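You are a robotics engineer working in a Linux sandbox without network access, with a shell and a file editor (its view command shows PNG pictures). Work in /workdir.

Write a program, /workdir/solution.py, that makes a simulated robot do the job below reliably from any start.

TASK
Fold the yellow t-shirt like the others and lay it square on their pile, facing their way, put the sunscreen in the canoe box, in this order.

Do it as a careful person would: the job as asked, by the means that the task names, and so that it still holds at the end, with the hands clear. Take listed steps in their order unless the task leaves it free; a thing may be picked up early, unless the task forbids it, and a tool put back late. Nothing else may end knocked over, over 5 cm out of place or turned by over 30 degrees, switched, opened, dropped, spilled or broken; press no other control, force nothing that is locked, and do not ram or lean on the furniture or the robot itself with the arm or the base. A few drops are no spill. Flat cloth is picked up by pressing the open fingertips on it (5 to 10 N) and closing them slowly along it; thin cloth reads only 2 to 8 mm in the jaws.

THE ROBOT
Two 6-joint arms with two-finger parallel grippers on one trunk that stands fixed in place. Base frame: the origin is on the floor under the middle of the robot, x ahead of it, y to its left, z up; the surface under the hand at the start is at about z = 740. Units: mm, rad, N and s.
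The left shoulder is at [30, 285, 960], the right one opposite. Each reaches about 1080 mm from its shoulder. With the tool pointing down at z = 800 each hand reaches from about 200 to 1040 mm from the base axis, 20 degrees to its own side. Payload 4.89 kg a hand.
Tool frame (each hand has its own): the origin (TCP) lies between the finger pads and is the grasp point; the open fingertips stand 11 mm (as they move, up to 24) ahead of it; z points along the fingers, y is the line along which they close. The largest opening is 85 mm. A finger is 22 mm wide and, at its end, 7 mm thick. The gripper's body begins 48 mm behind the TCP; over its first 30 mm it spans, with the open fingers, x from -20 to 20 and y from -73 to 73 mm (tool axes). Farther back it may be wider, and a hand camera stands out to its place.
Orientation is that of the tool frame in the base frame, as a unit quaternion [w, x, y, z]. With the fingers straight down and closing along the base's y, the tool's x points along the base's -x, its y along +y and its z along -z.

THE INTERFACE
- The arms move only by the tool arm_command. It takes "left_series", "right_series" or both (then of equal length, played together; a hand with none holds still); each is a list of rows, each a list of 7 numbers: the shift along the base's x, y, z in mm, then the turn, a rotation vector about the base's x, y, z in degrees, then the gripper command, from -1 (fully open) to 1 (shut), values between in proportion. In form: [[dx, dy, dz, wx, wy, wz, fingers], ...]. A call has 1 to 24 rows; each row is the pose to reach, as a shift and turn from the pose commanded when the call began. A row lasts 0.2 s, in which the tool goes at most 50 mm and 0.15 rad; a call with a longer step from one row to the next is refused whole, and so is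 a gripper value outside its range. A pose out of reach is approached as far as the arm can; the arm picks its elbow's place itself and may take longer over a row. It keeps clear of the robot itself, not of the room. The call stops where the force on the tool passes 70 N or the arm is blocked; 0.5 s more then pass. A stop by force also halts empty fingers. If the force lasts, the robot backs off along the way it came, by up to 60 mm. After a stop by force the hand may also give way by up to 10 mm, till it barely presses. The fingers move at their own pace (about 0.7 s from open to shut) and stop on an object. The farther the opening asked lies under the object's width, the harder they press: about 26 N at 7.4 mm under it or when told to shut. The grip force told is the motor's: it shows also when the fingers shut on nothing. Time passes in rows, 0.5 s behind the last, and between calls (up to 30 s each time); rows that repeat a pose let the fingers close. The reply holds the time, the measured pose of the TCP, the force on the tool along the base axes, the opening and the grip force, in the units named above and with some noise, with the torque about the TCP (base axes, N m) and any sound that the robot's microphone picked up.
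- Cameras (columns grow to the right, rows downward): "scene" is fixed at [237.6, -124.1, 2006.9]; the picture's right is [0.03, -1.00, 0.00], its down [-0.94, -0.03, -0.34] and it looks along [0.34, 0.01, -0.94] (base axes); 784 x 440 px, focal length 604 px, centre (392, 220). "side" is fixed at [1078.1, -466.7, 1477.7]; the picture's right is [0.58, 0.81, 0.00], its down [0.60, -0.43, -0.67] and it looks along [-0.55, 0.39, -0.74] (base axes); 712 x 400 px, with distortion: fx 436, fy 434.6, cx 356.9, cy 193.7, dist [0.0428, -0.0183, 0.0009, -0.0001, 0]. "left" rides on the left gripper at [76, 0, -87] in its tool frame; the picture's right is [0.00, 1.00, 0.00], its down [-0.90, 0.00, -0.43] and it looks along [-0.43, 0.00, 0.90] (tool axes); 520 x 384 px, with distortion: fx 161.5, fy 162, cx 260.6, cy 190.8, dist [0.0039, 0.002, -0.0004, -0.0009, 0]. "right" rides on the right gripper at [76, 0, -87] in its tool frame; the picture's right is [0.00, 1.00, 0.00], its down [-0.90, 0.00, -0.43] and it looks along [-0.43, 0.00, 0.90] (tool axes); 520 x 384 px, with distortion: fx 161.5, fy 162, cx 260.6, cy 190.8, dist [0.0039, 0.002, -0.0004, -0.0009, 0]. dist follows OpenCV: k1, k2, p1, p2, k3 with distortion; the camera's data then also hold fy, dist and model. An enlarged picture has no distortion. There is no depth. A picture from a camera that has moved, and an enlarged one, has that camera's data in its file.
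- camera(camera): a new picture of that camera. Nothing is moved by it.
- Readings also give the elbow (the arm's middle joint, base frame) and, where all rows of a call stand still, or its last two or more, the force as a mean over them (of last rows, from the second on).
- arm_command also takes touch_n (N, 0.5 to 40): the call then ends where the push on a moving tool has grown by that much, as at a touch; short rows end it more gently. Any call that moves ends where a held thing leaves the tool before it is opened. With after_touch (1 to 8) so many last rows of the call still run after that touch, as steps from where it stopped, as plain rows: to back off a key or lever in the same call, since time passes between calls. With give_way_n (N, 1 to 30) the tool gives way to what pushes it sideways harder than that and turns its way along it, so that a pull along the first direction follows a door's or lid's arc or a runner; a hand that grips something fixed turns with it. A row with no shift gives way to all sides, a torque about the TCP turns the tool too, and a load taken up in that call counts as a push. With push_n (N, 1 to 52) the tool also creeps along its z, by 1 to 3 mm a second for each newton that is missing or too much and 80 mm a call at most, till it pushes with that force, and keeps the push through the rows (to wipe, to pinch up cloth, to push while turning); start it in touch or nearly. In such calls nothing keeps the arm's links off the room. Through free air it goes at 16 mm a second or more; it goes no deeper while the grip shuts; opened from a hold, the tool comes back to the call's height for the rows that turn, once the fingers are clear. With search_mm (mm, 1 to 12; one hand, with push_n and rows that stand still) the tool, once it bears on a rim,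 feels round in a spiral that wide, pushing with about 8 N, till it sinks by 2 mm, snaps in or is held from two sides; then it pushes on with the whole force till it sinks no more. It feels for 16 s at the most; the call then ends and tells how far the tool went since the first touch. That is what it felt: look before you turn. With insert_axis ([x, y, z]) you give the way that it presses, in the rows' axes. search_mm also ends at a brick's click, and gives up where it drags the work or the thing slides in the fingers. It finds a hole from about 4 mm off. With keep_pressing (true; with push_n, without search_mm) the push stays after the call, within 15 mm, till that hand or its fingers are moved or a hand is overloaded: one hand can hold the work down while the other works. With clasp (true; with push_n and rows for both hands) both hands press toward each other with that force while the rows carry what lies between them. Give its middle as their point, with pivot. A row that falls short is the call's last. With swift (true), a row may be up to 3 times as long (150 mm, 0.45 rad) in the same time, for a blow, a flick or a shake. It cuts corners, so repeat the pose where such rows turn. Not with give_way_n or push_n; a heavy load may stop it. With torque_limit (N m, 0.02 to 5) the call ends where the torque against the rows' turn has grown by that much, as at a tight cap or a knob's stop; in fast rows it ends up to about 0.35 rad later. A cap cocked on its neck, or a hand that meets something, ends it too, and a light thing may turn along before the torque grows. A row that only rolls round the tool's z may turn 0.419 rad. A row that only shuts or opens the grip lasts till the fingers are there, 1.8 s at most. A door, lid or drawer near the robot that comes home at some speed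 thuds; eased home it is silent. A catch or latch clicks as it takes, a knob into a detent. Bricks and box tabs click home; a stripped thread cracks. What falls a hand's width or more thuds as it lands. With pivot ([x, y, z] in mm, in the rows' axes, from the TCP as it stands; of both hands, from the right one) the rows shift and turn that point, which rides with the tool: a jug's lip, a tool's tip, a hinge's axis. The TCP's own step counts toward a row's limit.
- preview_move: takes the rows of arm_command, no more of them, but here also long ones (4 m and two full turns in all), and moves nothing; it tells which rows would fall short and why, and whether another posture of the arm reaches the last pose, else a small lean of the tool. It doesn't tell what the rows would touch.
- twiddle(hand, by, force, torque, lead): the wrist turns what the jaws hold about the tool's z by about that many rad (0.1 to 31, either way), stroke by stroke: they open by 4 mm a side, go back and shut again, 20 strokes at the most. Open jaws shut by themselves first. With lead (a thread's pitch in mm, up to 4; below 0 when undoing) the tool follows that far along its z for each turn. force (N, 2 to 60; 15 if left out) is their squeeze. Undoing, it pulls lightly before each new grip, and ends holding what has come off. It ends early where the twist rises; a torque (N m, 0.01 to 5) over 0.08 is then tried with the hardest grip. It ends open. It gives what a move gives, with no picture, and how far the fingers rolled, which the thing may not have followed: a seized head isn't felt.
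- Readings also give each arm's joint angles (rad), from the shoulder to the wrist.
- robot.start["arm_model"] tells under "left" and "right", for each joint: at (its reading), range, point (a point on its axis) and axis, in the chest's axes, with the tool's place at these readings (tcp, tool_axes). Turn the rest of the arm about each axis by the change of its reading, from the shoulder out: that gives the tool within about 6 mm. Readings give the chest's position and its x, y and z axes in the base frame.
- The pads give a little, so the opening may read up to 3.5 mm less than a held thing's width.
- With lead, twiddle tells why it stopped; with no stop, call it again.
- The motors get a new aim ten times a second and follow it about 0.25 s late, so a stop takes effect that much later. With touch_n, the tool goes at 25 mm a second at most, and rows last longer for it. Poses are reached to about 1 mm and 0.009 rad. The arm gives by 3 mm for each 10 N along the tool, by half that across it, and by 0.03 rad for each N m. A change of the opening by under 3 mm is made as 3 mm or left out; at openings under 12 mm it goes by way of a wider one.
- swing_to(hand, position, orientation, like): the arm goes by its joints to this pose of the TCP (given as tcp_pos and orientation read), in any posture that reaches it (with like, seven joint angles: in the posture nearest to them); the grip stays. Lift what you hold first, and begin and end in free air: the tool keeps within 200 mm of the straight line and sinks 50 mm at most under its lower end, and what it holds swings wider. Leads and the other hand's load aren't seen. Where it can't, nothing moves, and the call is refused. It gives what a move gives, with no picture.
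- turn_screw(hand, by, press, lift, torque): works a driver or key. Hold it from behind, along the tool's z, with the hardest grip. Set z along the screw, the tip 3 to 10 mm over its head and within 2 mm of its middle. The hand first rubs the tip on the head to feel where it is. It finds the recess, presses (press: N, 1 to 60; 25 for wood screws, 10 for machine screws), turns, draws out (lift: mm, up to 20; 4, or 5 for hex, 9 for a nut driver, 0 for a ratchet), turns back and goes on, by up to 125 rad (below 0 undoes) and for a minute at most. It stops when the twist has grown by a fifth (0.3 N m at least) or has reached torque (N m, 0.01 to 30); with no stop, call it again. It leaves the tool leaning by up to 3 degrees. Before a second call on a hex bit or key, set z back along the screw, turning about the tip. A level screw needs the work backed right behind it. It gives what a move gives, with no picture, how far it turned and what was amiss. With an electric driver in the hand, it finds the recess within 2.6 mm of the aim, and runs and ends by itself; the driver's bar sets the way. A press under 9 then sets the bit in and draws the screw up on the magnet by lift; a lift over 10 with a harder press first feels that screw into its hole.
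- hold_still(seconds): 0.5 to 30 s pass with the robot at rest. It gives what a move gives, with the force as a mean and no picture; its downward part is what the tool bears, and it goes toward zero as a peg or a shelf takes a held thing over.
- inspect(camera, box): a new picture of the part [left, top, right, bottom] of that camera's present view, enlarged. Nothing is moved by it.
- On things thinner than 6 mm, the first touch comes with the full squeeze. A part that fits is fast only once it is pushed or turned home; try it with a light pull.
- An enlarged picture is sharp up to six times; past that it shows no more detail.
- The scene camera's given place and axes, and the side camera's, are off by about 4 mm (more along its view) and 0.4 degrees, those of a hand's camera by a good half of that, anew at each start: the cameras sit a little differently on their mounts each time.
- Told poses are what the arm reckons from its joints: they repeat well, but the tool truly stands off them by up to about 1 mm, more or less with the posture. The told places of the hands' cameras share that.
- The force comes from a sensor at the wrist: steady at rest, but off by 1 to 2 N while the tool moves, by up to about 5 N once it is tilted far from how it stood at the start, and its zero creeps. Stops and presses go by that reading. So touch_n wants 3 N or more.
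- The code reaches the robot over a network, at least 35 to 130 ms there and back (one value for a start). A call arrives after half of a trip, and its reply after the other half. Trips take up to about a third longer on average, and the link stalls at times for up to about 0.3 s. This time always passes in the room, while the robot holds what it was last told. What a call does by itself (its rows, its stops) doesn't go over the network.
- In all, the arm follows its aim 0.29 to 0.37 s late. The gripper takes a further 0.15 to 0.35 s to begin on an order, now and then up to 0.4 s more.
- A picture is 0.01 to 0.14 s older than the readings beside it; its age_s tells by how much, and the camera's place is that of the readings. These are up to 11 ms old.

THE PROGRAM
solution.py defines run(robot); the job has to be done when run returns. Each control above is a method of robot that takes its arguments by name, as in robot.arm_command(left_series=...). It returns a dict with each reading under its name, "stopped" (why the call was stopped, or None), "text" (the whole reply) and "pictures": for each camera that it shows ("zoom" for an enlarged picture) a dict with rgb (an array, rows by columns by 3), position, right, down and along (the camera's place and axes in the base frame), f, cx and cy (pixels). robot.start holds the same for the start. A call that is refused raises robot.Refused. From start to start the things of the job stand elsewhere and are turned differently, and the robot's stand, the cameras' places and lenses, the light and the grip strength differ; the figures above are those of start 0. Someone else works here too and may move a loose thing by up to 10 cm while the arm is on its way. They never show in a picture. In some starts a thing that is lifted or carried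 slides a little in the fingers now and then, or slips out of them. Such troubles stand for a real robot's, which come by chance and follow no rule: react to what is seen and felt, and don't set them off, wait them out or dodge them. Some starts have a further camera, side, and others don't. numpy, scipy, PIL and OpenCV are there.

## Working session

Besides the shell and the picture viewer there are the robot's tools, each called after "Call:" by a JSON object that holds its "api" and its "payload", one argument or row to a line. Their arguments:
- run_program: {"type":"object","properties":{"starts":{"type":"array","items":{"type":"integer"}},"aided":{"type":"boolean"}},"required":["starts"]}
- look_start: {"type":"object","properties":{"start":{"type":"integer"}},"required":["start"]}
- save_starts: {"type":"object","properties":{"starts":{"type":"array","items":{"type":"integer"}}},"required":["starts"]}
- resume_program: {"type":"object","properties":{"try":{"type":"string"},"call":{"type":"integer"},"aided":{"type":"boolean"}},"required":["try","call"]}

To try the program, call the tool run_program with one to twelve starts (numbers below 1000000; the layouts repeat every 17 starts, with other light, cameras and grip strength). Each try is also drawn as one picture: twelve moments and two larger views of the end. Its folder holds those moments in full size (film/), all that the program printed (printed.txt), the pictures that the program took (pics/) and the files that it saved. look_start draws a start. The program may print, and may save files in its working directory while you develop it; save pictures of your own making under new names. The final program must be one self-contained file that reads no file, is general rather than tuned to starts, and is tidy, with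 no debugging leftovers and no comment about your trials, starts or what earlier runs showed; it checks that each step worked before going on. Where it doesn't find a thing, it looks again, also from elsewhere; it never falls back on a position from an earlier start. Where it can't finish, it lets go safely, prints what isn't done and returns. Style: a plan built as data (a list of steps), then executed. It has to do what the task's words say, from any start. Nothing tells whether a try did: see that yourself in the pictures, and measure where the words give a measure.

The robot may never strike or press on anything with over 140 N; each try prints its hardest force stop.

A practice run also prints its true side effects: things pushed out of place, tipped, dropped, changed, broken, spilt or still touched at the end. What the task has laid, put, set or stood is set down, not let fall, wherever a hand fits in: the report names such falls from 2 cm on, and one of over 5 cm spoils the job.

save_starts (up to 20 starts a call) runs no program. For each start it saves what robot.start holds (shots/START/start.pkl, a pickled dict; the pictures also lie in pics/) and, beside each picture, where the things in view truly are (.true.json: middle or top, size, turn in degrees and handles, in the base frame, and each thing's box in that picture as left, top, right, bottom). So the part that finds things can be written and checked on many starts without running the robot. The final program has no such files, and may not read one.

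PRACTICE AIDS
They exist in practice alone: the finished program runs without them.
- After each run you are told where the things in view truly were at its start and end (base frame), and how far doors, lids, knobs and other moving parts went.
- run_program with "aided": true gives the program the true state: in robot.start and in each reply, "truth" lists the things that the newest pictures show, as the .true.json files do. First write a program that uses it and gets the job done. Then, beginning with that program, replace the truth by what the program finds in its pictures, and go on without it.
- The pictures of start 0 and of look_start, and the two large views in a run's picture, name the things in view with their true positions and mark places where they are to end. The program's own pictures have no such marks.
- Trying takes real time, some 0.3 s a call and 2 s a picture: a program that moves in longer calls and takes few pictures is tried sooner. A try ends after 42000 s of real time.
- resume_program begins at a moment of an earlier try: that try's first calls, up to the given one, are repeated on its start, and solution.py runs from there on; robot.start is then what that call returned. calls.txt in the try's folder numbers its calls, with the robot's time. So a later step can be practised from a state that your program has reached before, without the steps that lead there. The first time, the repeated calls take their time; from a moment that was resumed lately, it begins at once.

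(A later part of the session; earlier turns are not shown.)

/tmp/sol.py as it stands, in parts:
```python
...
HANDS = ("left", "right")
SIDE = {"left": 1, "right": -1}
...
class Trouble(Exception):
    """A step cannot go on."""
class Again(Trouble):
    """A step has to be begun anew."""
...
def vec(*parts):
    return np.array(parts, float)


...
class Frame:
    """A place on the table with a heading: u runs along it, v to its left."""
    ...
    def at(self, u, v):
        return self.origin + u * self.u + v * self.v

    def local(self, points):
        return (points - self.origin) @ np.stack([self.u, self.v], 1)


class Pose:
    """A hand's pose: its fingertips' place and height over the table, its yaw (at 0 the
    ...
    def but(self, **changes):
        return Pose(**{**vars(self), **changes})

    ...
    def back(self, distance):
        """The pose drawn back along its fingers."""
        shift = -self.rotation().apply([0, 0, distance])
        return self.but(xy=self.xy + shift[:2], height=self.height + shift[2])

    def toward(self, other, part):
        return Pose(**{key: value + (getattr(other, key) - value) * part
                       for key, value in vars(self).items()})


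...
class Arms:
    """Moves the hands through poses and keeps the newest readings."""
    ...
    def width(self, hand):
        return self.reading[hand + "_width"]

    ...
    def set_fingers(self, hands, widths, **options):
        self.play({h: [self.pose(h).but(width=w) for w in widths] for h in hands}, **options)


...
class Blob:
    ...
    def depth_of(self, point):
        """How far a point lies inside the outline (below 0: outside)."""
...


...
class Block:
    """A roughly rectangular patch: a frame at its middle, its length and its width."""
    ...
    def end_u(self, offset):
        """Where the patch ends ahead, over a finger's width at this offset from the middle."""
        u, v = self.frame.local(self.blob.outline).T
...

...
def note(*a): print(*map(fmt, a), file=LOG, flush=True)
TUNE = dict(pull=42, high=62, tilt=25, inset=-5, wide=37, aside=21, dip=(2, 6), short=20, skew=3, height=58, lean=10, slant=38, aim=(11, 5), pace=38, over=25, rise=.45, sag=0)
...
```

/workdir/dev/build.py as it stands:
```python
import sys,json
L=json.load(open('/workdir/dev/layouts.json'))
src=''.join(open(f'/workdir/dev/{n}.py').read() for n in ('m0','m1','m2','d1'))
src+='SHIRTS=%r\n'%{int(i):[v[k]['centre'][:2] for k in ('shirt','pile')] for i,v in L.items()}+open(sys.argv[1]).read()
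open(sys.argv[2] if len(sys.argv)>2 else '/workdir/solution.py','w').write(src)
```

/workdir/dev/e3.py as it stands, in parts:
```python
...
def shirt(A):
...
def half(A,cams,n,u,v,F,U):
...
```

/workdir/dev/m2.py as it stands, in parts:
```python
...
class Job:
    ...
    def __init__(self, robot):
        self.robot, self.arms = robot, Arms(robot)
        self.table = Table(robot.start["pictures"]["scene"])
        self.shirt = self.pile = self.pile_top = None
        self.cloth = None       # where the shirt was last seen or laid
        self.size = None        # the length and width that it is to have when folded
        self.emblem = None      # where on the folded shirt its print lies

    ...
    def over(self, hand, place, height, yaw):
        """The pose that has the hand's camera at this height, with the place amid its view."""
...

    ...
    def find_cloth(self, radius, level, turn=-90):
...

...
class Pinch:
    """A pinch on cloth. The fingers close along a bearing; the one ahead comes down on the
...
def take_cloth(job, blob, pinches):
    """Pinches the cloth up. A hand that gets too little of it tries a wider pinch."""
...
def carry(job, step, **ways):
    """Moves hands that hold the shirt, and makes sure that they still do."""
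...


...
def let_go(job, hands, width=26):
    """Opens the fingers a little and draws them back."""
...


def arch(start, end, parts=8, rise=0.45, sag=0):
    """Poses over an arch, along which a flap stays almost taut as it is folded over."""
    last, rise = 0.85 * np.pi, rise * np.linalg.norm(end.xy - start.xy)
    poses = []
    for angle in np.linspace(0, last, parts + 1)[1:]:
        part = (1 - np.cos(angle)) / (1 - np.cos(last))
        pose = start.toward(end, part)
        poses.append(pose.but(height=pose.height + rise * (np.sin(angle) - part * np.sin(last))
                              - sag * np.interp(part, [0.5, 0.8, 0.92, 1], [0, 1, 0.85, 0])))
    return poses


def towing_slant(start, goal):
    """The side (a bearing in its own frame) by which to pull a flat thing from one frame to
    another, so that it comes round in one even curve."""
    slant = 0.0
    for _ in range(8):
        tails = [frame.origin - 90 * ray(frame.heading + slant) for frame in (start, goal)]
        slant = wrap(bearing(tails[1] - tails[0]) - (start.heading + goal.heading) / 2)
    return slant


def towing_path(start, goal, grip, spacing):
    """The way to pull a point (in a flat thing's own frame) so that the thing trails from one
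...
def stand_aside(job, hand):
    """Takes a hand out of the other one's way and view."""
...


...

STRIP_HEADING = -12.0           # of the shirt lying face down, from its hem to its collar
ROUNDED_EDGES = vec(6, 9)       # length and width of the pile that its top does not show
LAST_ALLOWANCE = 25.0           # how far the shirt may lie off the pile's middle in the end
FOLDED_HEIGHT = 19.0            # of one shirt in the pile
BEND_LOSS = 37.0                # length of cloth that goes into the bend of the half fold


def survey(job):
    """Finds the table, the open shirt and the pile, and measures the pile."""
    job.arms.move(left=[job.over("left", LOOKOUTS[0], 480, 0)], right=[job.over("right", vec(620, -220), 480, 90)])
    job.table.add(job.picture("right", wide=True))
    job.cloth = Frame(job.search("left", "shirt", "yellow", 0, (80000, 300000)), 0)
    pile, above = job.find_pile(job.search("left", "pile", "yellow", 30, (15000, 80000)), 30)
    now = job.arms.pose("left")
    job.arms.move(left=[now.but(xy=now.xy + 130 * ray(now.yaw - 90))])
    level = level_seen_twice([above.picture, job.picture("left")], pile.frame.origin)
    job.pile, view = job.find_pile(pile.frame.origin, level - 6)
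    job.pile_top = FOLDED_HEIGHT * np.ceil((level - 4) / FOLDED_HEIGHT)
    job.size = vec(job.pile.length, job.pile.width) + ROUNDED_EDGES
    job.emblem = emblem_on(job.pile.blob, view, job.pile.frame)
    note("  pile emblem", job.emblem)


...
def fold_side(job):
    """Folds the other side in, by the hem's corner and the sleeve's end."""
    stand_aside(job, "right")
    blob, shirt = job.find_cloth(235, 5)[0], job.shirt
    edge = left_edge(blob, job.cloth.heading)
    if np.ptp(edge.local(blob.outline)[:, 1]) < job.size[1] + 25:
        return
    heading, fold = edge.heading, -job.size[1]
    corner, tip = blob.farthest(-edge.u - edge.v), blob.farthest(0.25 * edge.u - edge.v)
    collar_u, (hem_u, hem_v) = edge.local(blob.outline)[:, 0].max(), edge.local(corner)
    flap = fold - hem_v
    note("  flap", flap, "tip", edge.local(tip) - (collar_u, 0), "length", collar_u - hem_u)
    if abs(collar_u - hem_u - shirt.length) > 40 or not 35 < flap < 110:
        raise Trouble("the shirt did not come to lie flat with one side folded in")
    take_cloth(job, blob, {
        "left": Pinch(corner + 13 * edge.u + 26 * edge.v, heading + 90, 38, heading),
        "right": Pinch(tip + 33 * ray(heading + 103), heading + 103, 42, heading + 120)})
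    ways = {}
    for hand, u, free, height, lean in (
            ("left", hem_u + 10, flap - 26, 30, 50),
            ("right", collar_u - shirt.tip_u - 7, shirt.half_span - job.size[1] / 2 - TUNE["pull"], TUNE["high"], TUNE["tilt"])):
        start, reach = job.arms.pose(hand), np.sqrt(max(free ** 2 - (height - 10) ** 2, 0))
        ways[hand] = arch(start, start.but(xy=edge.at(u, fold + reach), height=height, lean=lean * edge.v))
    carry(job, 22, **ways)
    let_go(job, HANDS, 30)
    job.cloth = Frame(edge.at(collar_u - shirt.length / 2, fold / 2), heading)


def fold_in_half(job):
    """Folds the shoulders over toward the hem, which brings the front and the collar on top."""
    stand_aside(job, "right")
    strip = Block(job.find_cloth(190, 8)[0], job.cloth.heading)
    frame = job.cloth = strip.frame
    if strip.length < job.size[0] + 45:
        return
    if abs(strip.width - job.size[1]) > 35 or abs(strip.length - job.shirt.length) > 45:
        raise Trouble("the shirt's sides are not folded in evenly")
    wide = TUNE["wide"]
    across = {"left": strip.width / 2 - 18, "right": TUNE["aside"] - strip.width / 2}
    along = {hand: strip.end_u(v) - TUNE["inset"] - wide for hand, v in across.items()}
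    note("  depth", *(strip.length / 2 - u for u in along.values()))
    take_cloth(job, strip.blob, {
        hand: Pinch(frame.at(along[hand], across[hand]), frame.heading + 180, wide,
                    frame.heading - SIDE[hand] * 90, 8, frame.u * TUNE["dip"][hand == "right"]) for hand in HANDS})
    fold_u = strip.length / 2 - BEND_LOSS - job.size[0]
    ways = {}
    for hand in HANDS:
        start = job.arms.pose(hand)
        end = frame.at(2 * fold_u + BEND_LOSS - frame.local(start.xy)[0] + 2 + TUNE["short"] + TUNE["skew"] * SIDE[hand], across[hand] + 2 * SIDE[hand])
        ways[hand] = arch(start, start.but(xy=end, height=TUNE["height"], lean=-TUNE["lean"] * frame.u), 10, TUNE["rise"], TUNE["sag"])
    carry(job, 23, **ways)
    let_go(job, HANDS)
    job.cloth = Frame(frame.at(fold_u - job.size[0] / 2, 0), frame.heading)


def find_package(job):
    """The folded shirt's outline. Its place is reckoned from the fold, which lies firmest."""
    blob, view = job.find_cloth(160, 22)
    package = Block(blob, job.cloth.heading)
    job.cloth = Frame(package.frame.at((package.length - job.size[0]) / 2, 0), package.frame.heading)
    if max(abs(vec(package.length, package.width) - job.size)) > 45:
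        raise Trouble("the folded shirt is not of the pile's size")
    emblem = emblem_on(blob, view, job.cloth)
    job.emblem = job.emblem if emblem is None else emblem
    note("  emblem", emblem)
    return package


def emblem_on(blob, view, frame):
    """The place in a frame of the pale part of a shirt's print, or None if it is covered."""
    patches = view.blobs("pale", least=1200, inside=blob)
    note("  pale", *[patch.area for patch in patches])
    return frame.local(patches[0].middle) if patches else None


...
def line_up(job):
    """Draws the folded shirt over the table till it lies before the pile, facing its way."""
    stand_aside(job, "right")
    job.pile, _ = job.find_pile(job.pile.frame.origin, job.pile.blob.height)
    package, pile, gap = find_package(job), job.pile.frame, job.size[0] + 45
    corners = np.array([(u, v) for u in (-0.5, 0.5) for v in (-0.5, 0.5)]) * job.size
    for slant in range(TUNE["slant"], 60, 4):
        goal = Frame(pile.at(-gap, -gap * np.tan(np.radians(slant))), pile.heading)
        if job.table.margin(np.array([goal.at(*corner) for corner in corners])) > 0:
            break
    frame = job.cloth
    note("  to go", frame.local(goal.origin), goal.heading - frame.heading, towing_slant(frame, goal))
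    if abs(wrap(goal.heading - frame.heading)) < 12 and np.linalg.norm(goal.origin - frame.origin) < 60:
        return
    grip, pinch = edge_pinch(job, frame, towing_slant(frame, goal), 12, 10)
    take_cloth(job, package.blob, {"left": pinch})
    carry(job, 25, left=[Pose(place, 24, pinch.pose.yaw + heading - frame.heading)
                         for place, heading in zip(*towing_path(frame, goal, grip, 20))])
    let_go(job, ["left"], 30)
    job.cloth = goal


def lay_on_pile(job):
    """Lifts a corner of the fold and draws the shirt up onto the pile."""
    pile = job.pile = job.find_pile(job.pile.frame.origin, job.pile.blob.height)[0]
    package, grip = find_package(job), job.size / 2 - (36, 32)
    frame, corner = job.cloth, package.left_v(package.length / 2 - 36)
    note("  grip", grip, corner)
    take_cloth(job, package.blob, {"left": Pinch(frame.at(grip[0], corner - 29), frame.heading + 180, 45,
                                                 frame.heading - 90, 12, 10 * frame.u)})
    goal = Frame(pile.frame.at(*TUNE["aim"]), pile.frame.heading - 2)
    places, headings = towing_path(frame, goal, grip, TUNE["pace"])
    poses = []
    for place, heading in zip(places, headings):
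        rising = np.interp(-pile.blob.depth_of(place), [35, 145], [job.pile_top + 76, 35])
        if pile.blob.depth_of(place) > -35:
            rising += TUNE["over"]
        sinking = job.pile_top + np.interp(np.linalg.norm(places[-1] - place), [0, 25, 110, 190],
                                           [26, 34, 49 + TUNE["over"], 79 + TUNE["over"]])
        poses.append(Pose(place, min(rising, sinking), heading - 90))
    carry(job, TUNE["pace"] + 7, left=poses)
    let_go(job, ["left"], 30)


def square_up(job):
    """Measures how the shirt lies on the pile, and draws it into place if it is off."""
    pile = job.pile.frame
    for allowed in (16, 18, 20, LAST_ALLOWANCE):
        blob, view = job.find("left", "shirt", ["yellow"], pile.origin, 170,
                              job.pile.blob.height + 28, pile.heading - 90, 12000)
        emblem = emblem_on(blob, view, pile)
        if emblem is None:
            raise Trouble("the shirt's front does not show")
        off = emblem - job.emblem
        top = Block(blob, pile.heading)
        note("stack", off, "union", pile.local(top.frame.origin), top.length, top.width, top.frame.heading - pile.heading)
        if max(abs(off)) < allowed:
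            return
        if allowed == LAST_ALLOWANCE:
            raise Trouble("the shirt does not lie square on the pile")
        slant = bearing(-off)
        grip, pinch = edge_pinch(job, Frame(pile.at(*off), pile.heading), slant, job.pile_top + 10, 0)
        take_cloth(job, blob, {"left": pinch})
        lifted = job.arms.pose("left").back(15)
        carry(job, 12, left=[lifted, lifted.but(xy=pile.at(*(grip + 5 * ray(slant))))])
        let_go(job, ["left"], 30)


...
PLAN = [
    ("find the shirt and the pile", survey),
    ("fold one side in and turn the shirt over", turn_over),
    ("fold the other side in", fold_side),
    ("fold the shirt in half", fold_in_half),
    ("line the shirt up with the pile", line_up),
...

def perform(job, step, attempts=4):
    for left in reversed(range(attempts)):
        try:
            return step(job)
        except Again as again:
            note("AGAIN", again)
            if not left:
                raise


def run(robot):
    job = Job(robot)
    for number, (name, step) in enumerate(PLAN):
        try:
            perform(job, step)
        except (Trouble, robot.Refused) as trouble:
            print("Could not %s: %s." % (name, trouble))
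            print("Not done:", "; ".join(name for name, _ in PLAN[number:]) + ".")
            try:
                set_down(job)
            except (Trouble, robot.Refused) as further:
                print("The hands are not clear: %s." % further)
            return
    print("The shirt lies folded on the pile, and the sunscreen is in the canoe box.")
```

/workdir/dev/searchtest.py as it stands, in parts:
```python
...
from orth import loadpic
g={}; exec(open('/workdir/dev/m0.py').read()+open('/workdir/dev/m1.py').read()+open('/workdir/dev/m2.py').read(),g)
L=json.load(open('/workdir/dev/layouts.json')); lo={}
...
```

View /tmp/s3.png

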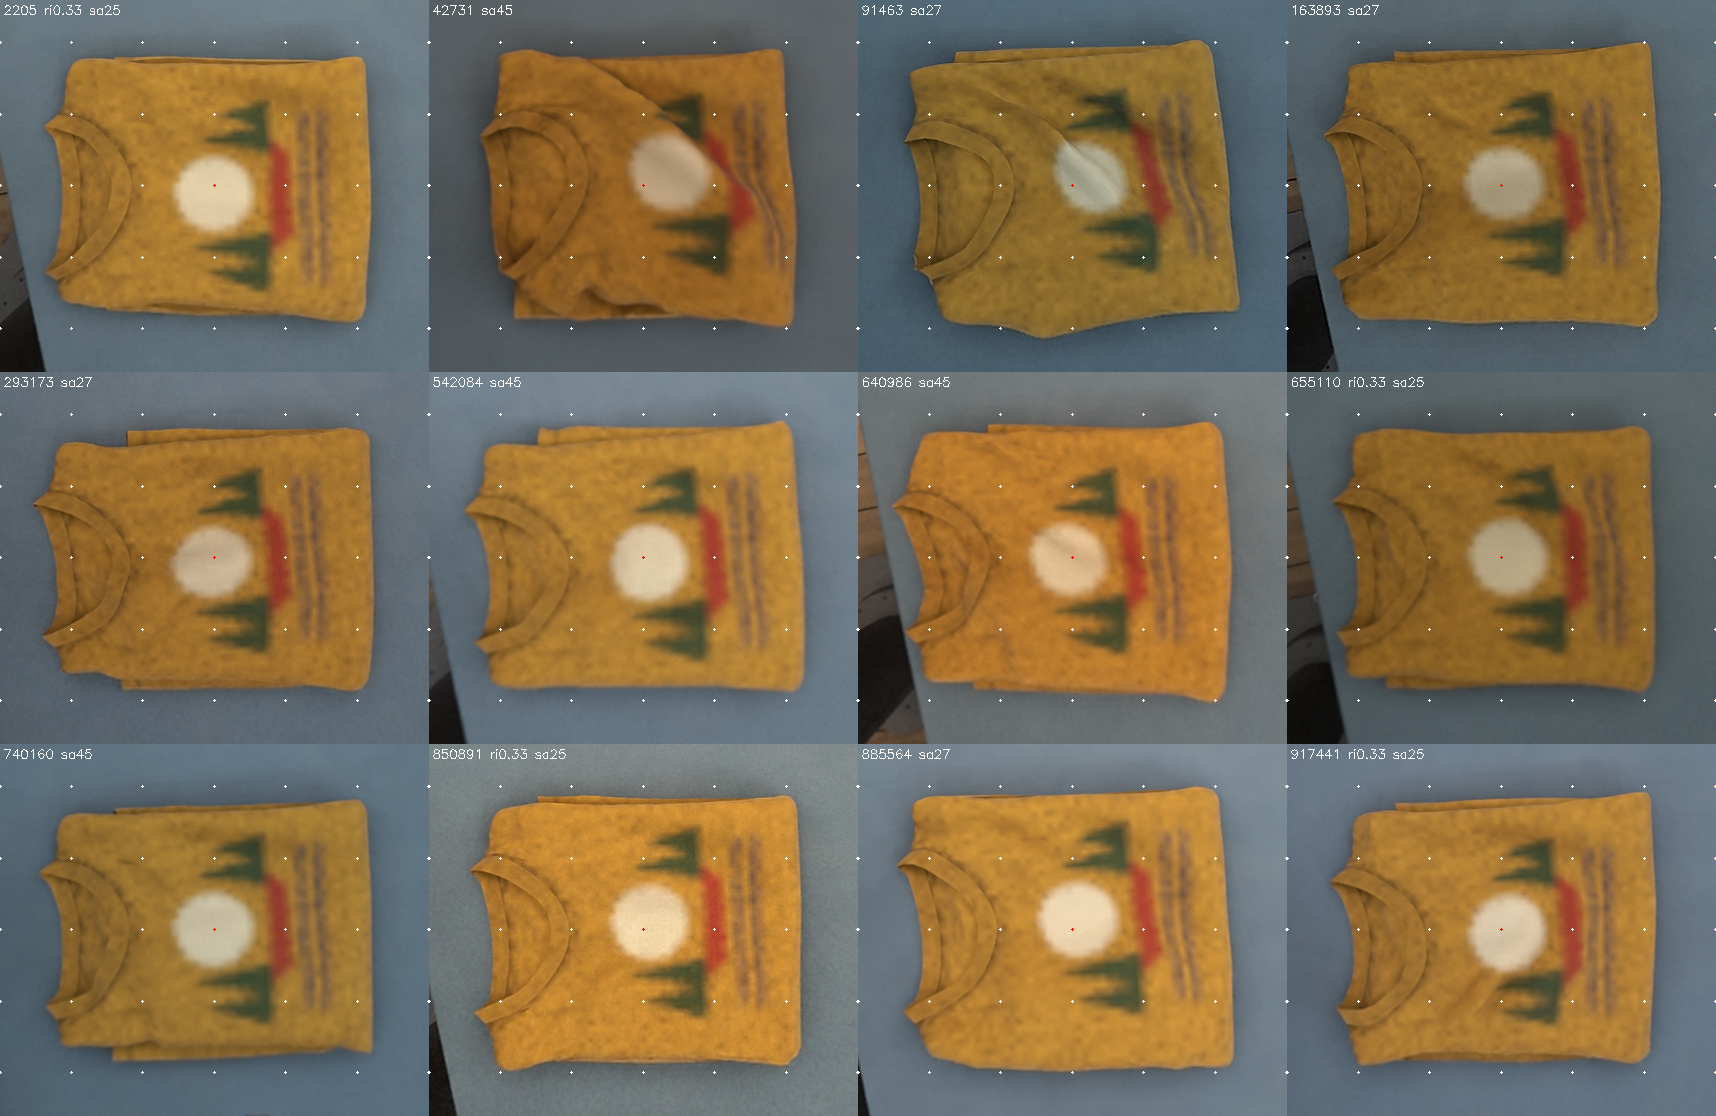

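View /tmp/s4.png

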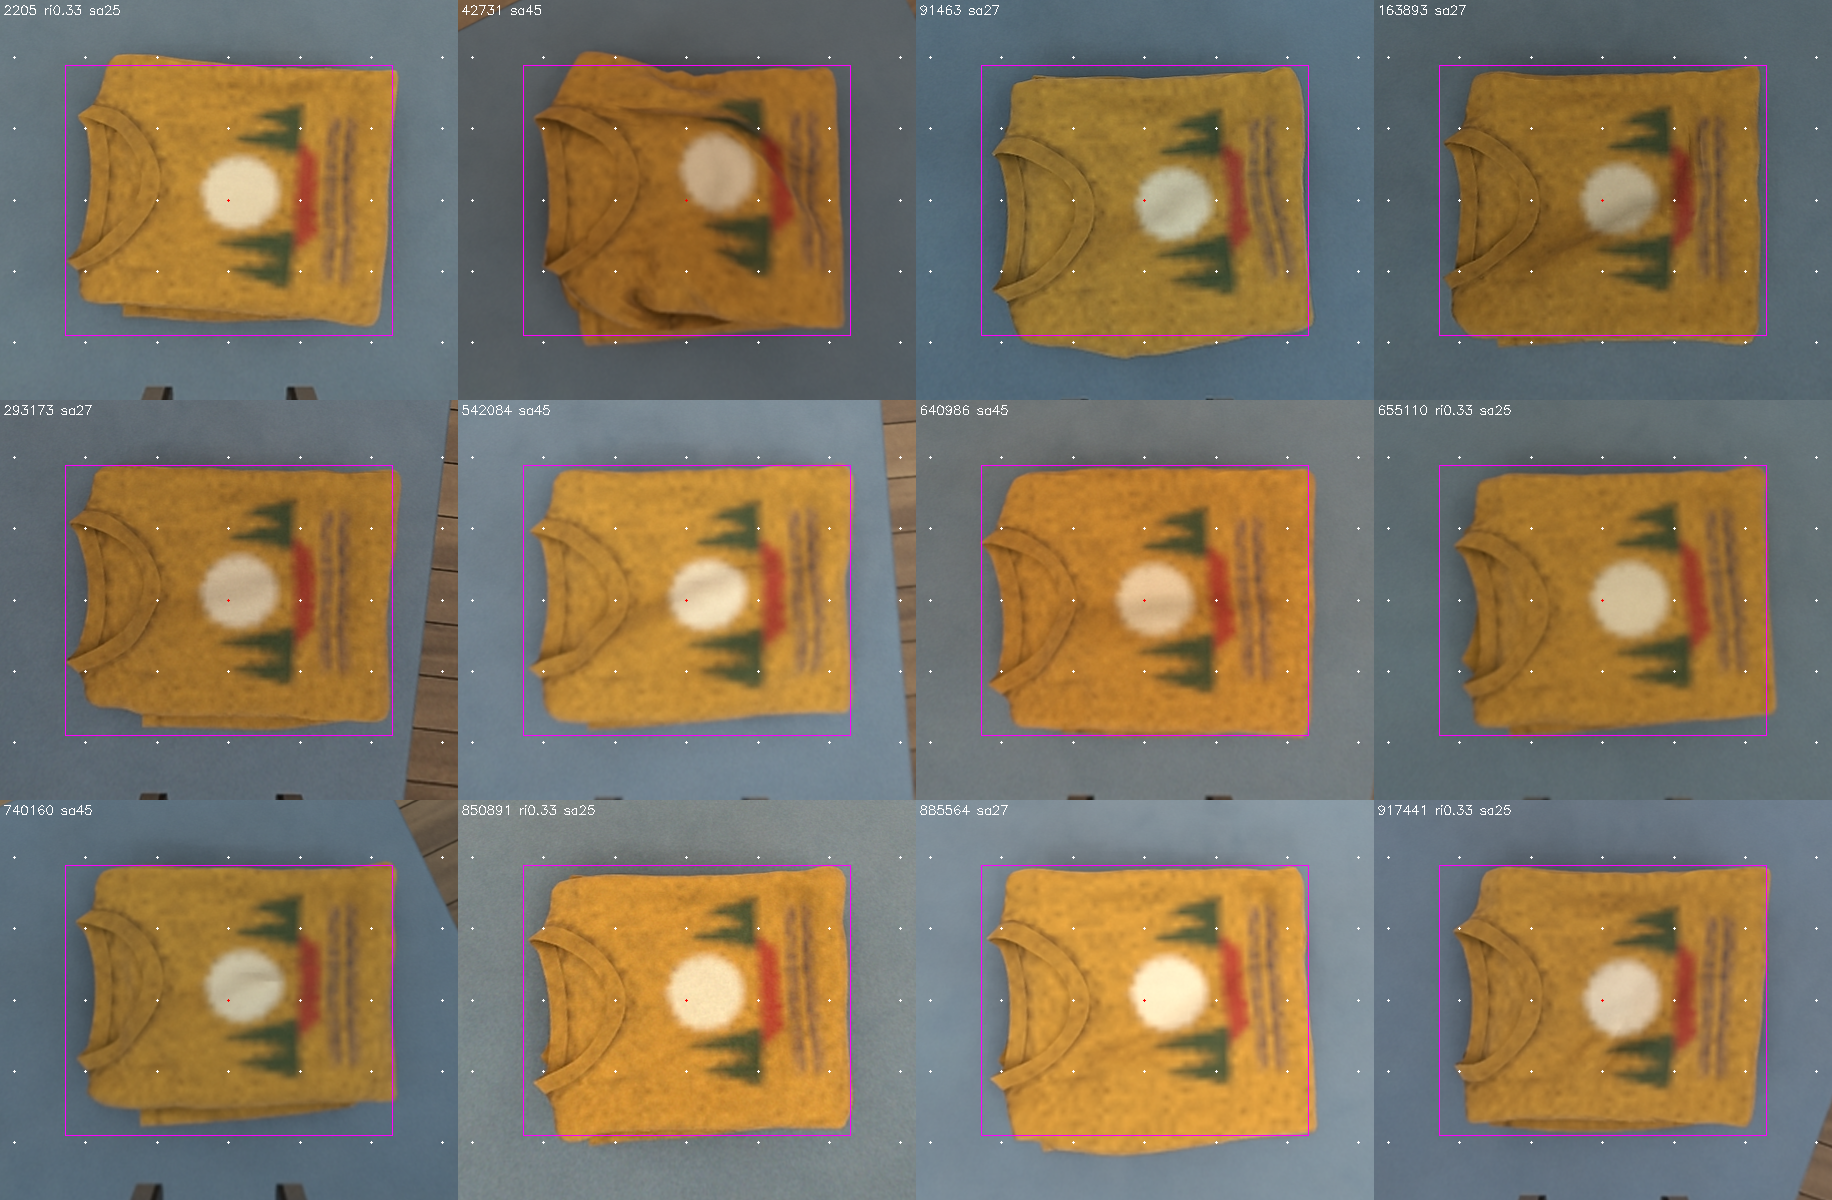

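```bash
cd /workdir; cp dev/m2.py dev/m2_020.py; python - <<'EOF'
def rep(a,b):
    global s
    assert s.count(a)==1,(s.count(a),a); s=s.replace(a,b)
def section(a,b,new):
    global s
    i=s.index(a); j=s.index(b,i); s=s[:i]+new+s[j:]
p='/workdir/dev/m2.py'; s=open(p).read()
section('def arch(','def towing_slant','''def arch(start, end, parts, rise, sag=0):
    """Poses over an arch, along which a flap is folded over. It rises by a share of its
    span, and its far side may sag."""
    last, rise = 0.85 * np.pi, rise * np.linalg.norm(end.xy - start.xy)
    poses = []
    for angle in np.linspace(0, last, parts + 1)[1:]:
        part = (1 - np.cos(angle)) / (1 - np.cos(last))
        lift = rise * (np.sin(angle) - part * np.sin(last))
        lift -= sag * np.interp(part, [0.5, 0.8, 0.92, 1], [0, 1, 0.85, 0])
        pose = start.toward(end, part)
        poses.append(pose.but(height=pose.height + lift))
    return poses


''')
section('STRIP_HEADING =','def survey','''STRIP_HEADING = -12.0           # of the shirt lying face down, from its hem to its collar
ROUNDED_EDGES = vec(6, 9)       # length and width of the pile that its top does not show
FOLDED_HEIGHT = 19.0            # of one shirt in the pile
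BEND_LOSS = 37.0                # length of cloth that goes into the bend of the half fold
TRAILING = vec(8, 4)            # how far the towed shirt stays behind the hand's way
ALLOWANCES = (18, 18, 20, 25)   # how far it may lie off the pile's middle, look after look


''')
rep('''    note("  pile emblem", job.emblem)
''','''    if job.emblem is None:
        raise Again("the front of the pile's top shirt does not show")
''')
rep('''        self.emblem = None      # where on the folded shirt its print lies''','''        self.emblem = None      # where in the pile's frame its print is to lie''')
rep('''shirt.half_span - job.size[1] / 2 - TUNE["pull"], TUNE["high"], TUNE["tilt"])):''','''shirt.half_span + fold / 2 - 42, 62, 25)):''')
rep('''        ways[hand] = arch(start, start.but(xy=edge.at(u, fold + reach), height=height, lean=lean * edge.v))
''','''        end = start.but(xy=edge.at(u, fold + reach), height=height, lean=lean * edge.v)
        ways[hand] = arch(start, end, 8, 0.45)
''')
section('def fold_in_half','def emblem_on','''def fold_in_half(job):
    """Folds the shoulders over toward the hem, which brings the front and the collar on top.
    The hands stay low, so that the sleeves cannot swing out."""
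    stand_aside(job, "right")
    strip = Block(job.find_cloth(190, 8)[0], job.cloth.heading)
    frame = job.cloth = strip.frame
    if strip.length < job.size[0] + 45:
        return
    if abs(strip.width - job.size[1]) > 35 or abs(strip.length - job.shirt.length) > 45:
        raise Trouble("the shirt's sides are not folded in evenly")
    across = {"left": strip.width / 2 - 18, "right": 21 - strip.width / 2}
    take_cloth(job, strip.blob, {
        hand: Pinch(frame.at(strip.end_u(across[hand]) - 32, across[hand]), frame.heading + 180, 37,
                    frame.heading - SIDE[hand] * 90, 8, lean * frame.u)
        for hand, lean in (("left", 2), ("right", 6))})
    fold_u = strip.length / 2 - BEND_LOSS - job.size[0]
    ways = {}
    for hand, slack in (("left", 25), ("right", 19)):
        start = job.arms.pose(hand)
        mirrored = 2 * fold_u + BEND_LOSS - frame.local(start.xy)[0]
        end = start.but(xy=frame.at(mirrored + slack, across[hand] + 2 * SIDE[hand]),
                        height=58, lean=-10 * frame.u)
        ways[hand] = arch(start, end, 10, 0.33, 25)
    carry(job, 23, **ways)
    let_go(job, HANDS)
    job.cloth = Frame(frame.at(fold_u - job.size[0] / 2, 0), frame.heading)


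def find_package(job):
    """The folded shirt's outline. Its place is reckoned from the fold, which lies firmest."""
    blob, view = job.find_cloth(160, 22)
    package = Block(blob, job.cloth.heading)
    job.cloth = Frame(package.frame.at((package.length - job.size[0]) / 2, 0), package.frame.heading)
    if max(abs(vec(package.length, package.width) - job.size)) > 45:
        raise Trouble("the folded shirt is not of the pile's size")
    emblem = emblem_on(blob, view, job.cloth)
    if emblem is not None:
        job.emblem[0] = emblem[0]
    note("  emblem", emblem)
    return package


''')
rep('range(TUNE["slant"], 60, 4)','range(38, 60, 4)')
rep('pile.frame.at(*TUNE["aim"])','pile.frame.at(*TRAILING)')
section('    places, headings = towing_path(frame, goal, grip, TUNE["pace"])','    let_go(job, ["left"], 30)','''    places, headings = towing_path(frame, goal, grip, 38)
    poses = []
    for place, heading in zip(places, headings):
        to_pile, to_go = -pile.blob.depth_of(place), np.linalg.norm(places[-1] - place)
        rising = np.interp(to_pile, [34, 35, 145], [job.pile_top + 101, job.pile_top + 76, 35])
        sinking = job.pile_top + np.interp(to_go, [0, 25, 110, 190], [26, 34, 74, 104])
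        poses.append(Pose(place, min(rising, sinking), heading - 90))
    carry(job, 45, left=poses)
''')
rep('for allowed in (16, 18, 20, LAST_ALLOWANCE):','for allowed in ALLOWANCES:')
rep('if allowed == LAST_ALLOWANCE:','if allowed == ALLOWANCES[-1]:')
rep('''        top = Block(blob, pile.heading)
        note("stack", off, "union", pile.local(top.frame.origin), top.length, top.width, top.frame.heading - pile.heading)
''','''        note("stack", off, "union", *[(pile.local(top.frame.origin).round(), round(top.length), round(top.width), round(top.frame.heading - pile.heading)) for top in [Block(blob, pile.heading)]][0])
''')
rep('''        except Again as again:
            note("AGAIN", again)
''','''        except Again:
            note("AGAIN")
''')
rep('''def perform(job, step, attempts=4):
''','''def perform(job, step, attempts=4):
    """Carries a step out, and begins it anew where it asks for that."""
''')
rep('''        except (Trouble, robot.Refused) as trouble:''','''        except Exception as trouble:''')
assert 'TUNE' not in s
open(p,'w').write(s)
EOF
cat > dev/final.py <<'EOF'
import re
head='''"""Folds the yellow t-shirt, lays it on the pile of folded ones, and boxes the sunscreen.

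The shirt is lifted along one fold line and laid face down, its other side is folded in, and
it is folded in half. Then it is drawn before the pile and up onto it. All places come from
the cameras. Lengths are in mm and angles in degrees; heights count from the table top.
"""
'''
s=head+''.join(open(f'/workdir/dev/m{i}.py').read() for i in range(3))
s=''.join(l for l in s.splitlines(True) if not re.match(r'\s*note\(',l))
open('/workdir/dev/final_solution.py','w').write(s)
EOF
python dev/final.py; python -m pyflakes dev/final_solution.py 2>&1 | head; awk 'length>112{print FILENAME": "FNR": "length}' dev/final_solution.py; wc -l dev/final_solution.py
cat > dev/b8.py <<'EOF'
VARIANTS={}
_move=Arms.move; STATE={'n':0}
def move(s,*a,**kw):
    if s.asked['right']==0 and s.width('right')>25 and STATE['n']>=0:
        STATE['n']+=1
        if STATE['n']==2:
            STATE['n']=-1; p=s.pose('right')
            _move(s,right=[p.but(lean=p.lean+vec(0,-30)*(1 if int(p.xy[0])%2 else -1),height=80)])
            s.set_fingers(['right'],[60,60,60]); _move(s,right=[p.but(width=60)]); s.set_fingers(['right'],[0,0]); note('DROPPED')
    return _move(s,*a,**kw)
Arms.move=move
PLAN[:]=PLAN[-1:]
EOF
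python dev/build.py dev/b6.py /tmp/sol.py; OFF="(0,22)" timeout 560 python dev/world.py /tmp/sol.py "[3]"; python dev/build.py dev/b8.py
```

```text
python3.13: No module named pyflakes
dev/final_solution.py: 449: 117
dev/final_solution.py: 628: 115
962 dev/final_solution.py
The shirt lies folded on the pile, and the sunscreen is in the canoe box.
3
   t=185
   {}
   from [402. 191.] to [427. 272.] grip [45. 59.] n6 head -10..7 gap 51
   from [427. 272.] to [673. 524.] grip [77. 61.] n10 head 5..8 gap 0
```

Call:
{"api": "run_program", "payload": {
  "starts": [204,206,210,213,216,219]
}}

```text
start 204: the program ran to its end; ended at 77 s after 43 calls; force stops 0; side effects: none; picture: runs/021_start204/film.png
truly, at the start (base frame, mm): yellow t-shirt middle [712.0, 75.0, 742.0], its own corners (two of the hem, then the upper outer ends) [[932.0, -106.0, 742.0], [954.0, 226.0, 742.0], [614.0, 335.0, 743.0], [581.0, -169.0, 743.0]], the middle of its top edge [509.0, 89.0, 742.0], 100% lying open; sunscreen middle [809.0, -384.0, 789.0], turned 96.0 degrees; camp box top [642.0, -328.0, 744.0], turned 67.0 degrees; canoe box middle [642.0, -328.0, 767.0], turned 67.0 degrees
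truly, at the end (base frame, mm): yellow t-shirt middle [712.0, 75.0, 742.0], its own corners (two of the hem, then the upper outer ends) [[932.0, -106.0, 742.0], [954.0, 226.0, 742.0], [614.0, 335.0, 743.0], [581.0, -169.0, 743.0]], the middle of its top edge [509.0, 89.0, 742.0], 100% lying open; sunscreen middle [644.0, -326.0, 793.0], turned 81.0 degrees; camp box top [642.0, -328.0, 744.0], turned 67.0 degrees; canoe box middle [642.0, -328.0, 767.0], turned 67.0 degrees; folded yellow t-shirt middle [720.0, 508.0, 771.0], turned 103.0 degrees; folded yellow t-shirt middle [721.0, 499.0, 750.0], turned 100.0 degrees
The shirt lies folded on the pile, and the sunscreen is in the canoe box.

start 206: the program ran to its end; ended at 76 s after 42 calls; force stops 0; side effects: none; picture: runs/021_start206/film.png
truly, at the start (base frame, mm): yellow t-shirt middle [623.0, 131.0, 742.0], its own corners (two of the hem, then the upper outer ends) [[851.0, -40.0, 742.0], [858.0, 293.0, 742.0], [513.0, 386.0, 743.0], [503.0, -119.0, 743.0]], the middle of its top edge [420.0, 135.0, 742.0], 100% lying open; sunscreen middle [871.0, -297.0, 789.0], turned -50.0 degrees; camp box top [648.0, -282.0, 744.0], turned 84.0 degrees; canoe box middle [648.0, -282.0, 767.0], turned 84.0 degrees; folded yellow t-shirt middle [732.0, 560.0, 771.0], turned 109.0 degrees; folded yellow t-shirt middle [734.0, 554.0, 750.0], turned 106.0 degrees
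truly, at the end (base frame, mm): yellow t-shirt middle [623.0, 131.0, 742.0], its own corners (two of the hem, then the upper outer ends) [[851.0, -40.0, 742.0], [858.0, 293.0, 742.0], [513.0, 386.0, 743.0], [503.0, -119.0, 743.0]], the middle of its top edge [420.0, 135.0, 742.0], 100% lying open; sunscreen middle [649.0, -282.0, 793.0], turned -56.0 degrees; camp box top [648.0, -282.0, 744.0], turned 84.0 degrees; canoe box middle [648.0, -282.0, 767.0], turned 84.0 degrees; folded yellow t-shirt middle [732.0, 560.0, 771.0], turned 109.0 degrees; folded yellow t-shirt middle [734.0, 554.0, 750.0], turned 106.0 degrees
The shirt lies folded on the pile, and the sunscreen is in the canoe box.

start 210: the program ran to its end; ended at 92 s after 50 calls; force stops 0; side effects: none; picture: runs/021_start210/film.png
truly, at the start (base frame, mm): yellow t-shirt middle [782.0, 145.0, 742.0], its own corners (two of the hem, then the upper outer ends) [[1013.0, -22.0, 742.0], [1013.0, 311.0, 742.0], [667.0, 397.0, 743.0], [667.0, -107.0, 743.0]], the middle of its top edge [579.0, 145.0, 742.0], 100% lying open; sunscreen middle [866.0, -50.0, 789.0], turned -96.0 degrees; camp box top [793.0, -311.0, 744.0], turned 137.0 degrees; canoe box middle [793.0, -311.0, 767.0], turned 137.0 degrees; folded yellow t-shirt middle [846.0, 557.0, 771.0], turned 72.0 degrees
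truly, at the end (base frame, mm): yellow t-shirt middle [782.0, 145.0, 742.0], its own corners (two of the hem, then the upper outer ends) [[1013.0, -22.0, 742.0], [1013.0, 311.0, 742.0], [667.0, 397.0, 743.0], [667.0, -107.0, 743.0]], the middle of its top edge [579.0, 145.0, 742.0], 100% lying open; sunscreen middle [793.0, -313.0, 793.0], turned -82.0 degrees; camp box top [793.0, -311.0, 744.0], turned 137.0 degrees; canoe box middle [793.0, -311.0, 767.0], turned 137.0 degrees; folded yellow t-shirt middle [846.0, 557.0, 771.0], turned 72.0 degrees
The shirt lies folded on the pile, and the sunscreen is in the canoe box.

start 213: the program ran to its end; ended at 75 s after 42 calls; force stops 0; side effects: none; picture: runs/021_start213/film.png
truly, at the start (base frame, mm): yellow t-shirt middle [782.0, 145.0, 742.0], its own corners (two of the hem, then the upper outer ends) [[1013.0, -22.0, 742.0], [1013.0, 311.0, 742.0], [667.0, 397.0, 743.0], [667.0, -107.0, 743.0]], the middle of its top edge [579.0, 145.0, 742.0], 100% lying open; sunscreen middle [878.0, -295.0, 789.0], turned 168.0 degrees; camp box top [702.0, -264.0, 744.0], turned 80.0 degrees; canoe box middle [702.0, -264.0, 767.0], turned 80.0 degrees; folded yellow t-shirt middle [759.0, 538.0, 771.0], turned 76.0 degrees; folded yellow t-shirt middle [761.0, 536.0, 750.0], turned 73.0 degrees
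truly, at the end (base frame, mm): yellow t-shirt middle [782.0, 145.0, 742.0], its own corners (two of the hem, then the upper outer ends) [[1013.0, -22.0, 742.0], [1013.0, 311.0, 742.0], [667.0, 397.0, 743.0], [667.0, -107.0, 743.0]], the middle of its top edge [579.0, 145.0, 742.0], 100% lying open; sunscreen middle [700.0, -263.0, 793.0], turned 159.0 degrees; camp box top [702.0, -264.0, 744.0], turned 80.0 degrees; canoe box middle [702.0, -264.0, 767.0], turned 80.0 degrees; folded yellow t-shirt middle [759.0, 538.0, 771.0], turned 76.0 degrees; folded yellow t-shirt middle [761.0, 536.0, 750.0], turned 73.0 degrees
The shirt lies folded on the pile, and the sunscreen is in the canoe box.

start 216: the program ran to its end; ended at 78 s after 43 calls; force stops 0; side effects: none; picture: runs/021_start216/film.png
truly, at the start (base frame, mm): yellow t-shirt middle [752.0, 120.0, 742.0], its own corners (two of the hem, then the upper outer ends) [[975.0, -58.0, 742.0], [992.0, 275.0, 742.0], [650.0, 378.0, 743.0], [625.0, -126.0, 743.0]], the middle of its top edge [549.0, 131.0, 742.0], 100% lying open; sunscreen middle [898.0, -146.0, 789.0], turned -101.0 degrees; camp box top [782.0, -200.0, 744.0], turned 93.0 degrees; canoe box middle [782.0, -200.0, 767.0], turned 93.0 degrees
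truly, at the end (base frame, mm): yellow t-shirt middle [752.0, 120.0, 742.0], its own corners (two of the hem, then the upper outer ends) [[975.0, -58.0, 742.0], [992.0, 275.0, 742.0], [650.0, 378.0, 743.0], [625.0, -126.0, 743.0]], the middle of its top edge [549.0, 131.0, 742.0], 100% lying open; sunscreen middle [781.0, -201.0, 793.0], turned -97.0 degrees; camp box top [782.0, -200.0, 744.0], turned 93.0 degrees; canoe box middle [782.0, -200.0, 767.0], turned 93.0 degrees; folded yellow t-shirt middle [749.0, 552.0, 771.0], turned 81.0 degrees; folded yellow t-shirt middle [751.0, 554.0, 750.0], turned 78.0 degrees
The shirt lies folded on the pile, and the sunscreen is in the canoe box.

start 219: the program ran to its end; ended at 88 s after 49 calls; force stops 0; side effects: none; picture: runs/021_start219/film.png
truly, at the start (base frame, mm): yellow t-shirt middle [778.0, 130.0, 742.0], its own corners (two of the hem, then the upper outer ends) [[1003.0, -45.0, 742.0], [1015.0, 288.0, 742.0], [672.0, 387.0, 743.0], [654.0, -118.0, 743.0]], the middle of its top edge [575.0, 138.0, 742.0], 100% lying open; sunscreen middle [800.0, -82.0, 789.0], turned 87.0 degrees; camp box top [928.0, -329.0, 744.0], turned 95.0 degrees; canoe box middle [928.0, -329.0, 767.0], turned 95.0 degrees
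truly, at the end (base frame, mm): yellow t-shirt middle [778.0, 130.0, 742.0], its own corners (two of the hem, then the upper outer ends) [[1003.0, -45.0, 742.0], [1015.0, 288.0, 742.0], [672.0, 387.0, 742.0], [654.0, -118.0, 743.0]], the middle of its top edge [575.0, 138.0, 742.0], 100% lying open; sunscreen middle [922.0, -328.0, 793.0], turned 86.0 degrees; camp box top [928.0, -329.0, 744.0], turned 95.0 degrees; canoe box middle [928.0, -329.0, 767.0], turned 95.0 degrees; folded yellow t-shirt middle [742.0, 559.0, 771.0], turned 103.0 degrees; folded yellow t-shirt middle [743.0, 550.0, 750.0], turned 100.0 degrees
The shirt lies folded on the pile, and the sunscreen is in the canoe box.
```

```bash
cd /workdir; grep -h "bottle" runs/021_*/log.txt | cut -c1-50 | tr '\n' ';'; python - <<'EOF'
p='/workdir/dev/b8.py'; s=open(p).read()
a=s.index("            _move(s,right=[p.but(lean"); b=s.index("    return _move")
s=s[:a]+'''            q=p.but(xy=vec(470,-170),height=140,yaw=0); _move(s,right=[q,q.but(lean=vec(0,0)),q.but(lean=vec(-58,0),height=75,xy=vec(520,-170))] if 0 else [q,q.but(yaw=90,lean=vec(0,-62),height=50)])
            s.set_fingers(['right'],[70,70,70]); _move(s,right=[s.pose('right').back(90).but(height=150),p.but(width=60)]); s.set_fingers(['right'],[0,0]); note('DROPPED')
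'''+s[b:]
s=s.replace("[q,q.but(lean=vec(0,0)),q.but(lean=vec(-58,0),height=75,xy=vec(520,-170))] if 0 else ","").replace("vec(470,-170)","vec(450,-230)")
open(p,'w').write(s)
EOF
python dev/build.py dev/b8.py /tmp/sol.py; timeout 300 python dev/world.py /tmp/sol.py "[12]";  python dev/build.py dev/b8.py
```

```text
  bottle [806.8, -382.8] 37.1 36.8;  bottle [808.9, -397.7] 37.5 36.5;  bottle [870.9, -298.6] 37.0 36.5;  bottle [871.6, -322.4] 37.0 36.5;  bottle [866.0, -49.2] 38.5 38.5;  bottle [874.9, -67.1] 38.5 38.5;  bottle [877.2, -297.1] 38.0 37.5;  bottle [876.1, -323.5] 37.8 37.5;  bottle [897.6, -145.8] 37.0 37.0;  bottle [903.0, -166.0] 37.0 36.5;  bottle [802.7, -80.4] 37.5 37.5;  bottle [802.9, -57.4] 37.5 37.5;The shirt lies folded on the pile, and the sunscreen is in the canoe box.
12
   t=41
   {('box_sunscreen', 'low'): (35.01, 'right')}
```

Call:
{"api": "run_program", "payload": {
  "starts": [226,233,236]
}}

```text
start 226: the program ran to its end; ended at 35 s after 17 calls; force stops 0; side effects: none; picture: runs/022_start226/film.png
truly, at the start (base frame, mm): yellow t-shirt middle [761.0, 128.0, 742.0], its own corners (two of the hem, then the upper outer ends) [[992.0, -39.0, 742.0], [993.0, 294.0, 742.0], [647.0, 381.0, 743.0], [646.0, -124.0, 743.0]], the middle of its top edge [558.0, 128.0, 742.0], 100% lying open; sunscreen middle [857.0, -145.0, 789.0], turned 126.0 degrees; camp box top [749.0, -275.0, 744.0], turned 82.0 degrees; canoe box middle [749.0, -275.0, 767.0], turned 82.0 degrees; folded yellow t-shirt middle [823.0, 571.0, 771.0], turned 84.0 degrees; folded yellow t-shirt middle [825.0, 573.0, 750.0], turned 82.0 degrees
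truly, at the end (base frame, mm): yellow t-shirt middle [761.0, 128.0, 742.0], its own corners (two of the hem, then the upper outer ends) [[992.0, -39.0, 742.0], [993.0, 294.0, 742.0], [647.0, 381.0, 743.0], [646.0, -124.0, 743.0]], the middle of its top edge [558.0, 128.0, 742.0], 100% lying open; sunscreen middle [429.0, -242.0, 759.0], turned 0.0 degrees; camp box top [749.0, -275.0, 744.0], turned 82.0 degrees; canoe box middle [749.0, -275.0, 767.0], turned 82.0 degrees; folded yellow t-shirt middle [823.0, 571.0, 771.0], turned 84.0 degrees; folded yellow t-shirt middle [825.0, 573.0, 750.0], turned 82.0 degrees
Could not put the sunscreen in the canoe box: the right hand did not get through (stopped in row 24 (right hand): the arm was blocked; the commanded pose is now the measured one).
Not done: put the sunscreen in the canoe box.
The hands are not clear: the right hand did not get through (stopped in row 6 (right hand): the arm was blocked (forearm on something outside); the commanded pose is now the measured one).

start 233: the program ran to its end; ended at 39 s after 18 calls; force stops 0; side effects: none; picture: runs/022_start233/film.png
truly, at the start (base frame, mm): yellow t-shirt middle [752.0, 120.0, 742.0], its own corners (two of the hem, then the upper outer ends) [[975.0, -58.0, 742.0], [992.0, 275.0, 742.0], [650.0, 378.0, 743.0], [625.0, -126.0, 743.0]], the middle of its top edge [549.0, 131.0, 742.0], 100% lying open; sunscreen middle [898.0, -146.0, 789.0], turned -101.0 degrees; camp box top [782.0, -200.0, 744.0], turned 93.0 degrees; canoe box middle [782.0, -200.0, 767.0], turned 93.0 degrees; folded yellow t-shirt middle [749.0, 552.0, 771.0], turned 81.0 degrees; folded yellow t-shirt middle [751.0, 554.0, 750.0], turned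 78.0 degrees
truly, at the end (base frame, mm): yellow t-shirt middle [752.0, 120.0, 742.0], its own corners (two of the hem, then the upper outer ends) [[975.0, -58.0, 742.0], [992.0, 275.0, 742.0], [650.0, 378.0, 743.0], [625.0, -126.0, 743.0]], the middle of its top edge [549.0, 131.0, 742.0], 100% lying open; sunscreen middle [447.0, -243.0, 759.0], turned 1.0 degrees; camp box top [782.0, -200.0, 744.0], turned 93.0 degrees; canoe box middle [782.0, -200.0, 767.0], turned 93.0 degrees; folded yellow t-shirt middle [749.0, 552.0, 771.0], turned 81.0 degrees; folded yellow t-shirt middle [751.0, 554.0, 750.0], turned 78.0 degrees
Could not put the sunscreen in the canoe box: the right hand did not get through (stopped in row 2 (right hand): the arm was blocked; the commanded pose is now the measured one).
Not done: put the sunscreen in the canoe box.
The hands are not clear: the right hand did not get through (stopped in row 6 (right hand): the arm was blocked (forearm on something outside); the commanded pose is now the measured one).

start 236: the program ran to its end; ended at 37 s after 17 calls; force stops 0; side effects: none; picture: runs/022_start236/film.png
truly, at the start (base frame, mm): yellow t-shirt middle [778.0, 130.0, 742.0], its own corners (two of the hem, then the upper outer ends) [[1003.0, -45.0, 742.0], [1015.0, 288.0, 742.0], [672.0, 387.0, 743.0], [654.0, -118.0, 743.0]], the middle of its top edge [575.0, 138.0, 742.0], 100% lying open; sunscreen middle [800.0, -82.0, 789.0], turned 87.0 degrees; camp box top [928.0, -329.0, 744.0], turned 95.0 degrees; folded yellow t-shirt middle [742.0, 559.0, 771.0], turned 103.0 degrees; folded yellow t-shirt middle [743.0, 550.0, 750.0], turned 100.0 degrees
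truly, at the end (base frame, mm): yellow t-shirt middle [778.0, 130.0, 742.0], its own corners (two of the hem, then the upper outer ends) [[1003.0, -45.0, 742.0], [1015.0, 288.0, 742.0], [672.0, 387.0, 743.0], [654.0, -118.0, 743.0]], the middle of its top edge [575.0, 138.0, 742.0], 100% lying open; sunscreen middle [446.0, -241.0, 759.0], turned -180.0 degrees; camp box top [928.0, -329.0, 744.0], turned 95.0 degrees; folded yellow t-shirt middle [742.0, 559.0, 771.0], turned 103.0 degrees; folded yellow t-shirt middle [743.0, 550.0, 750.0], turned 100.0 degrees
Could not put the sunscreen in the canoe box: the right hand did not get through (stopped in row 24 (right hand): the arm was blocked; the commanded pose is now the measured one).
Not done: put the sunscreen in the canoe box.
The hands are not clear: the right hand did not get through (stopped in row 6 (right hand): the arm was blocked; the commanded pose is now the measured one).
```

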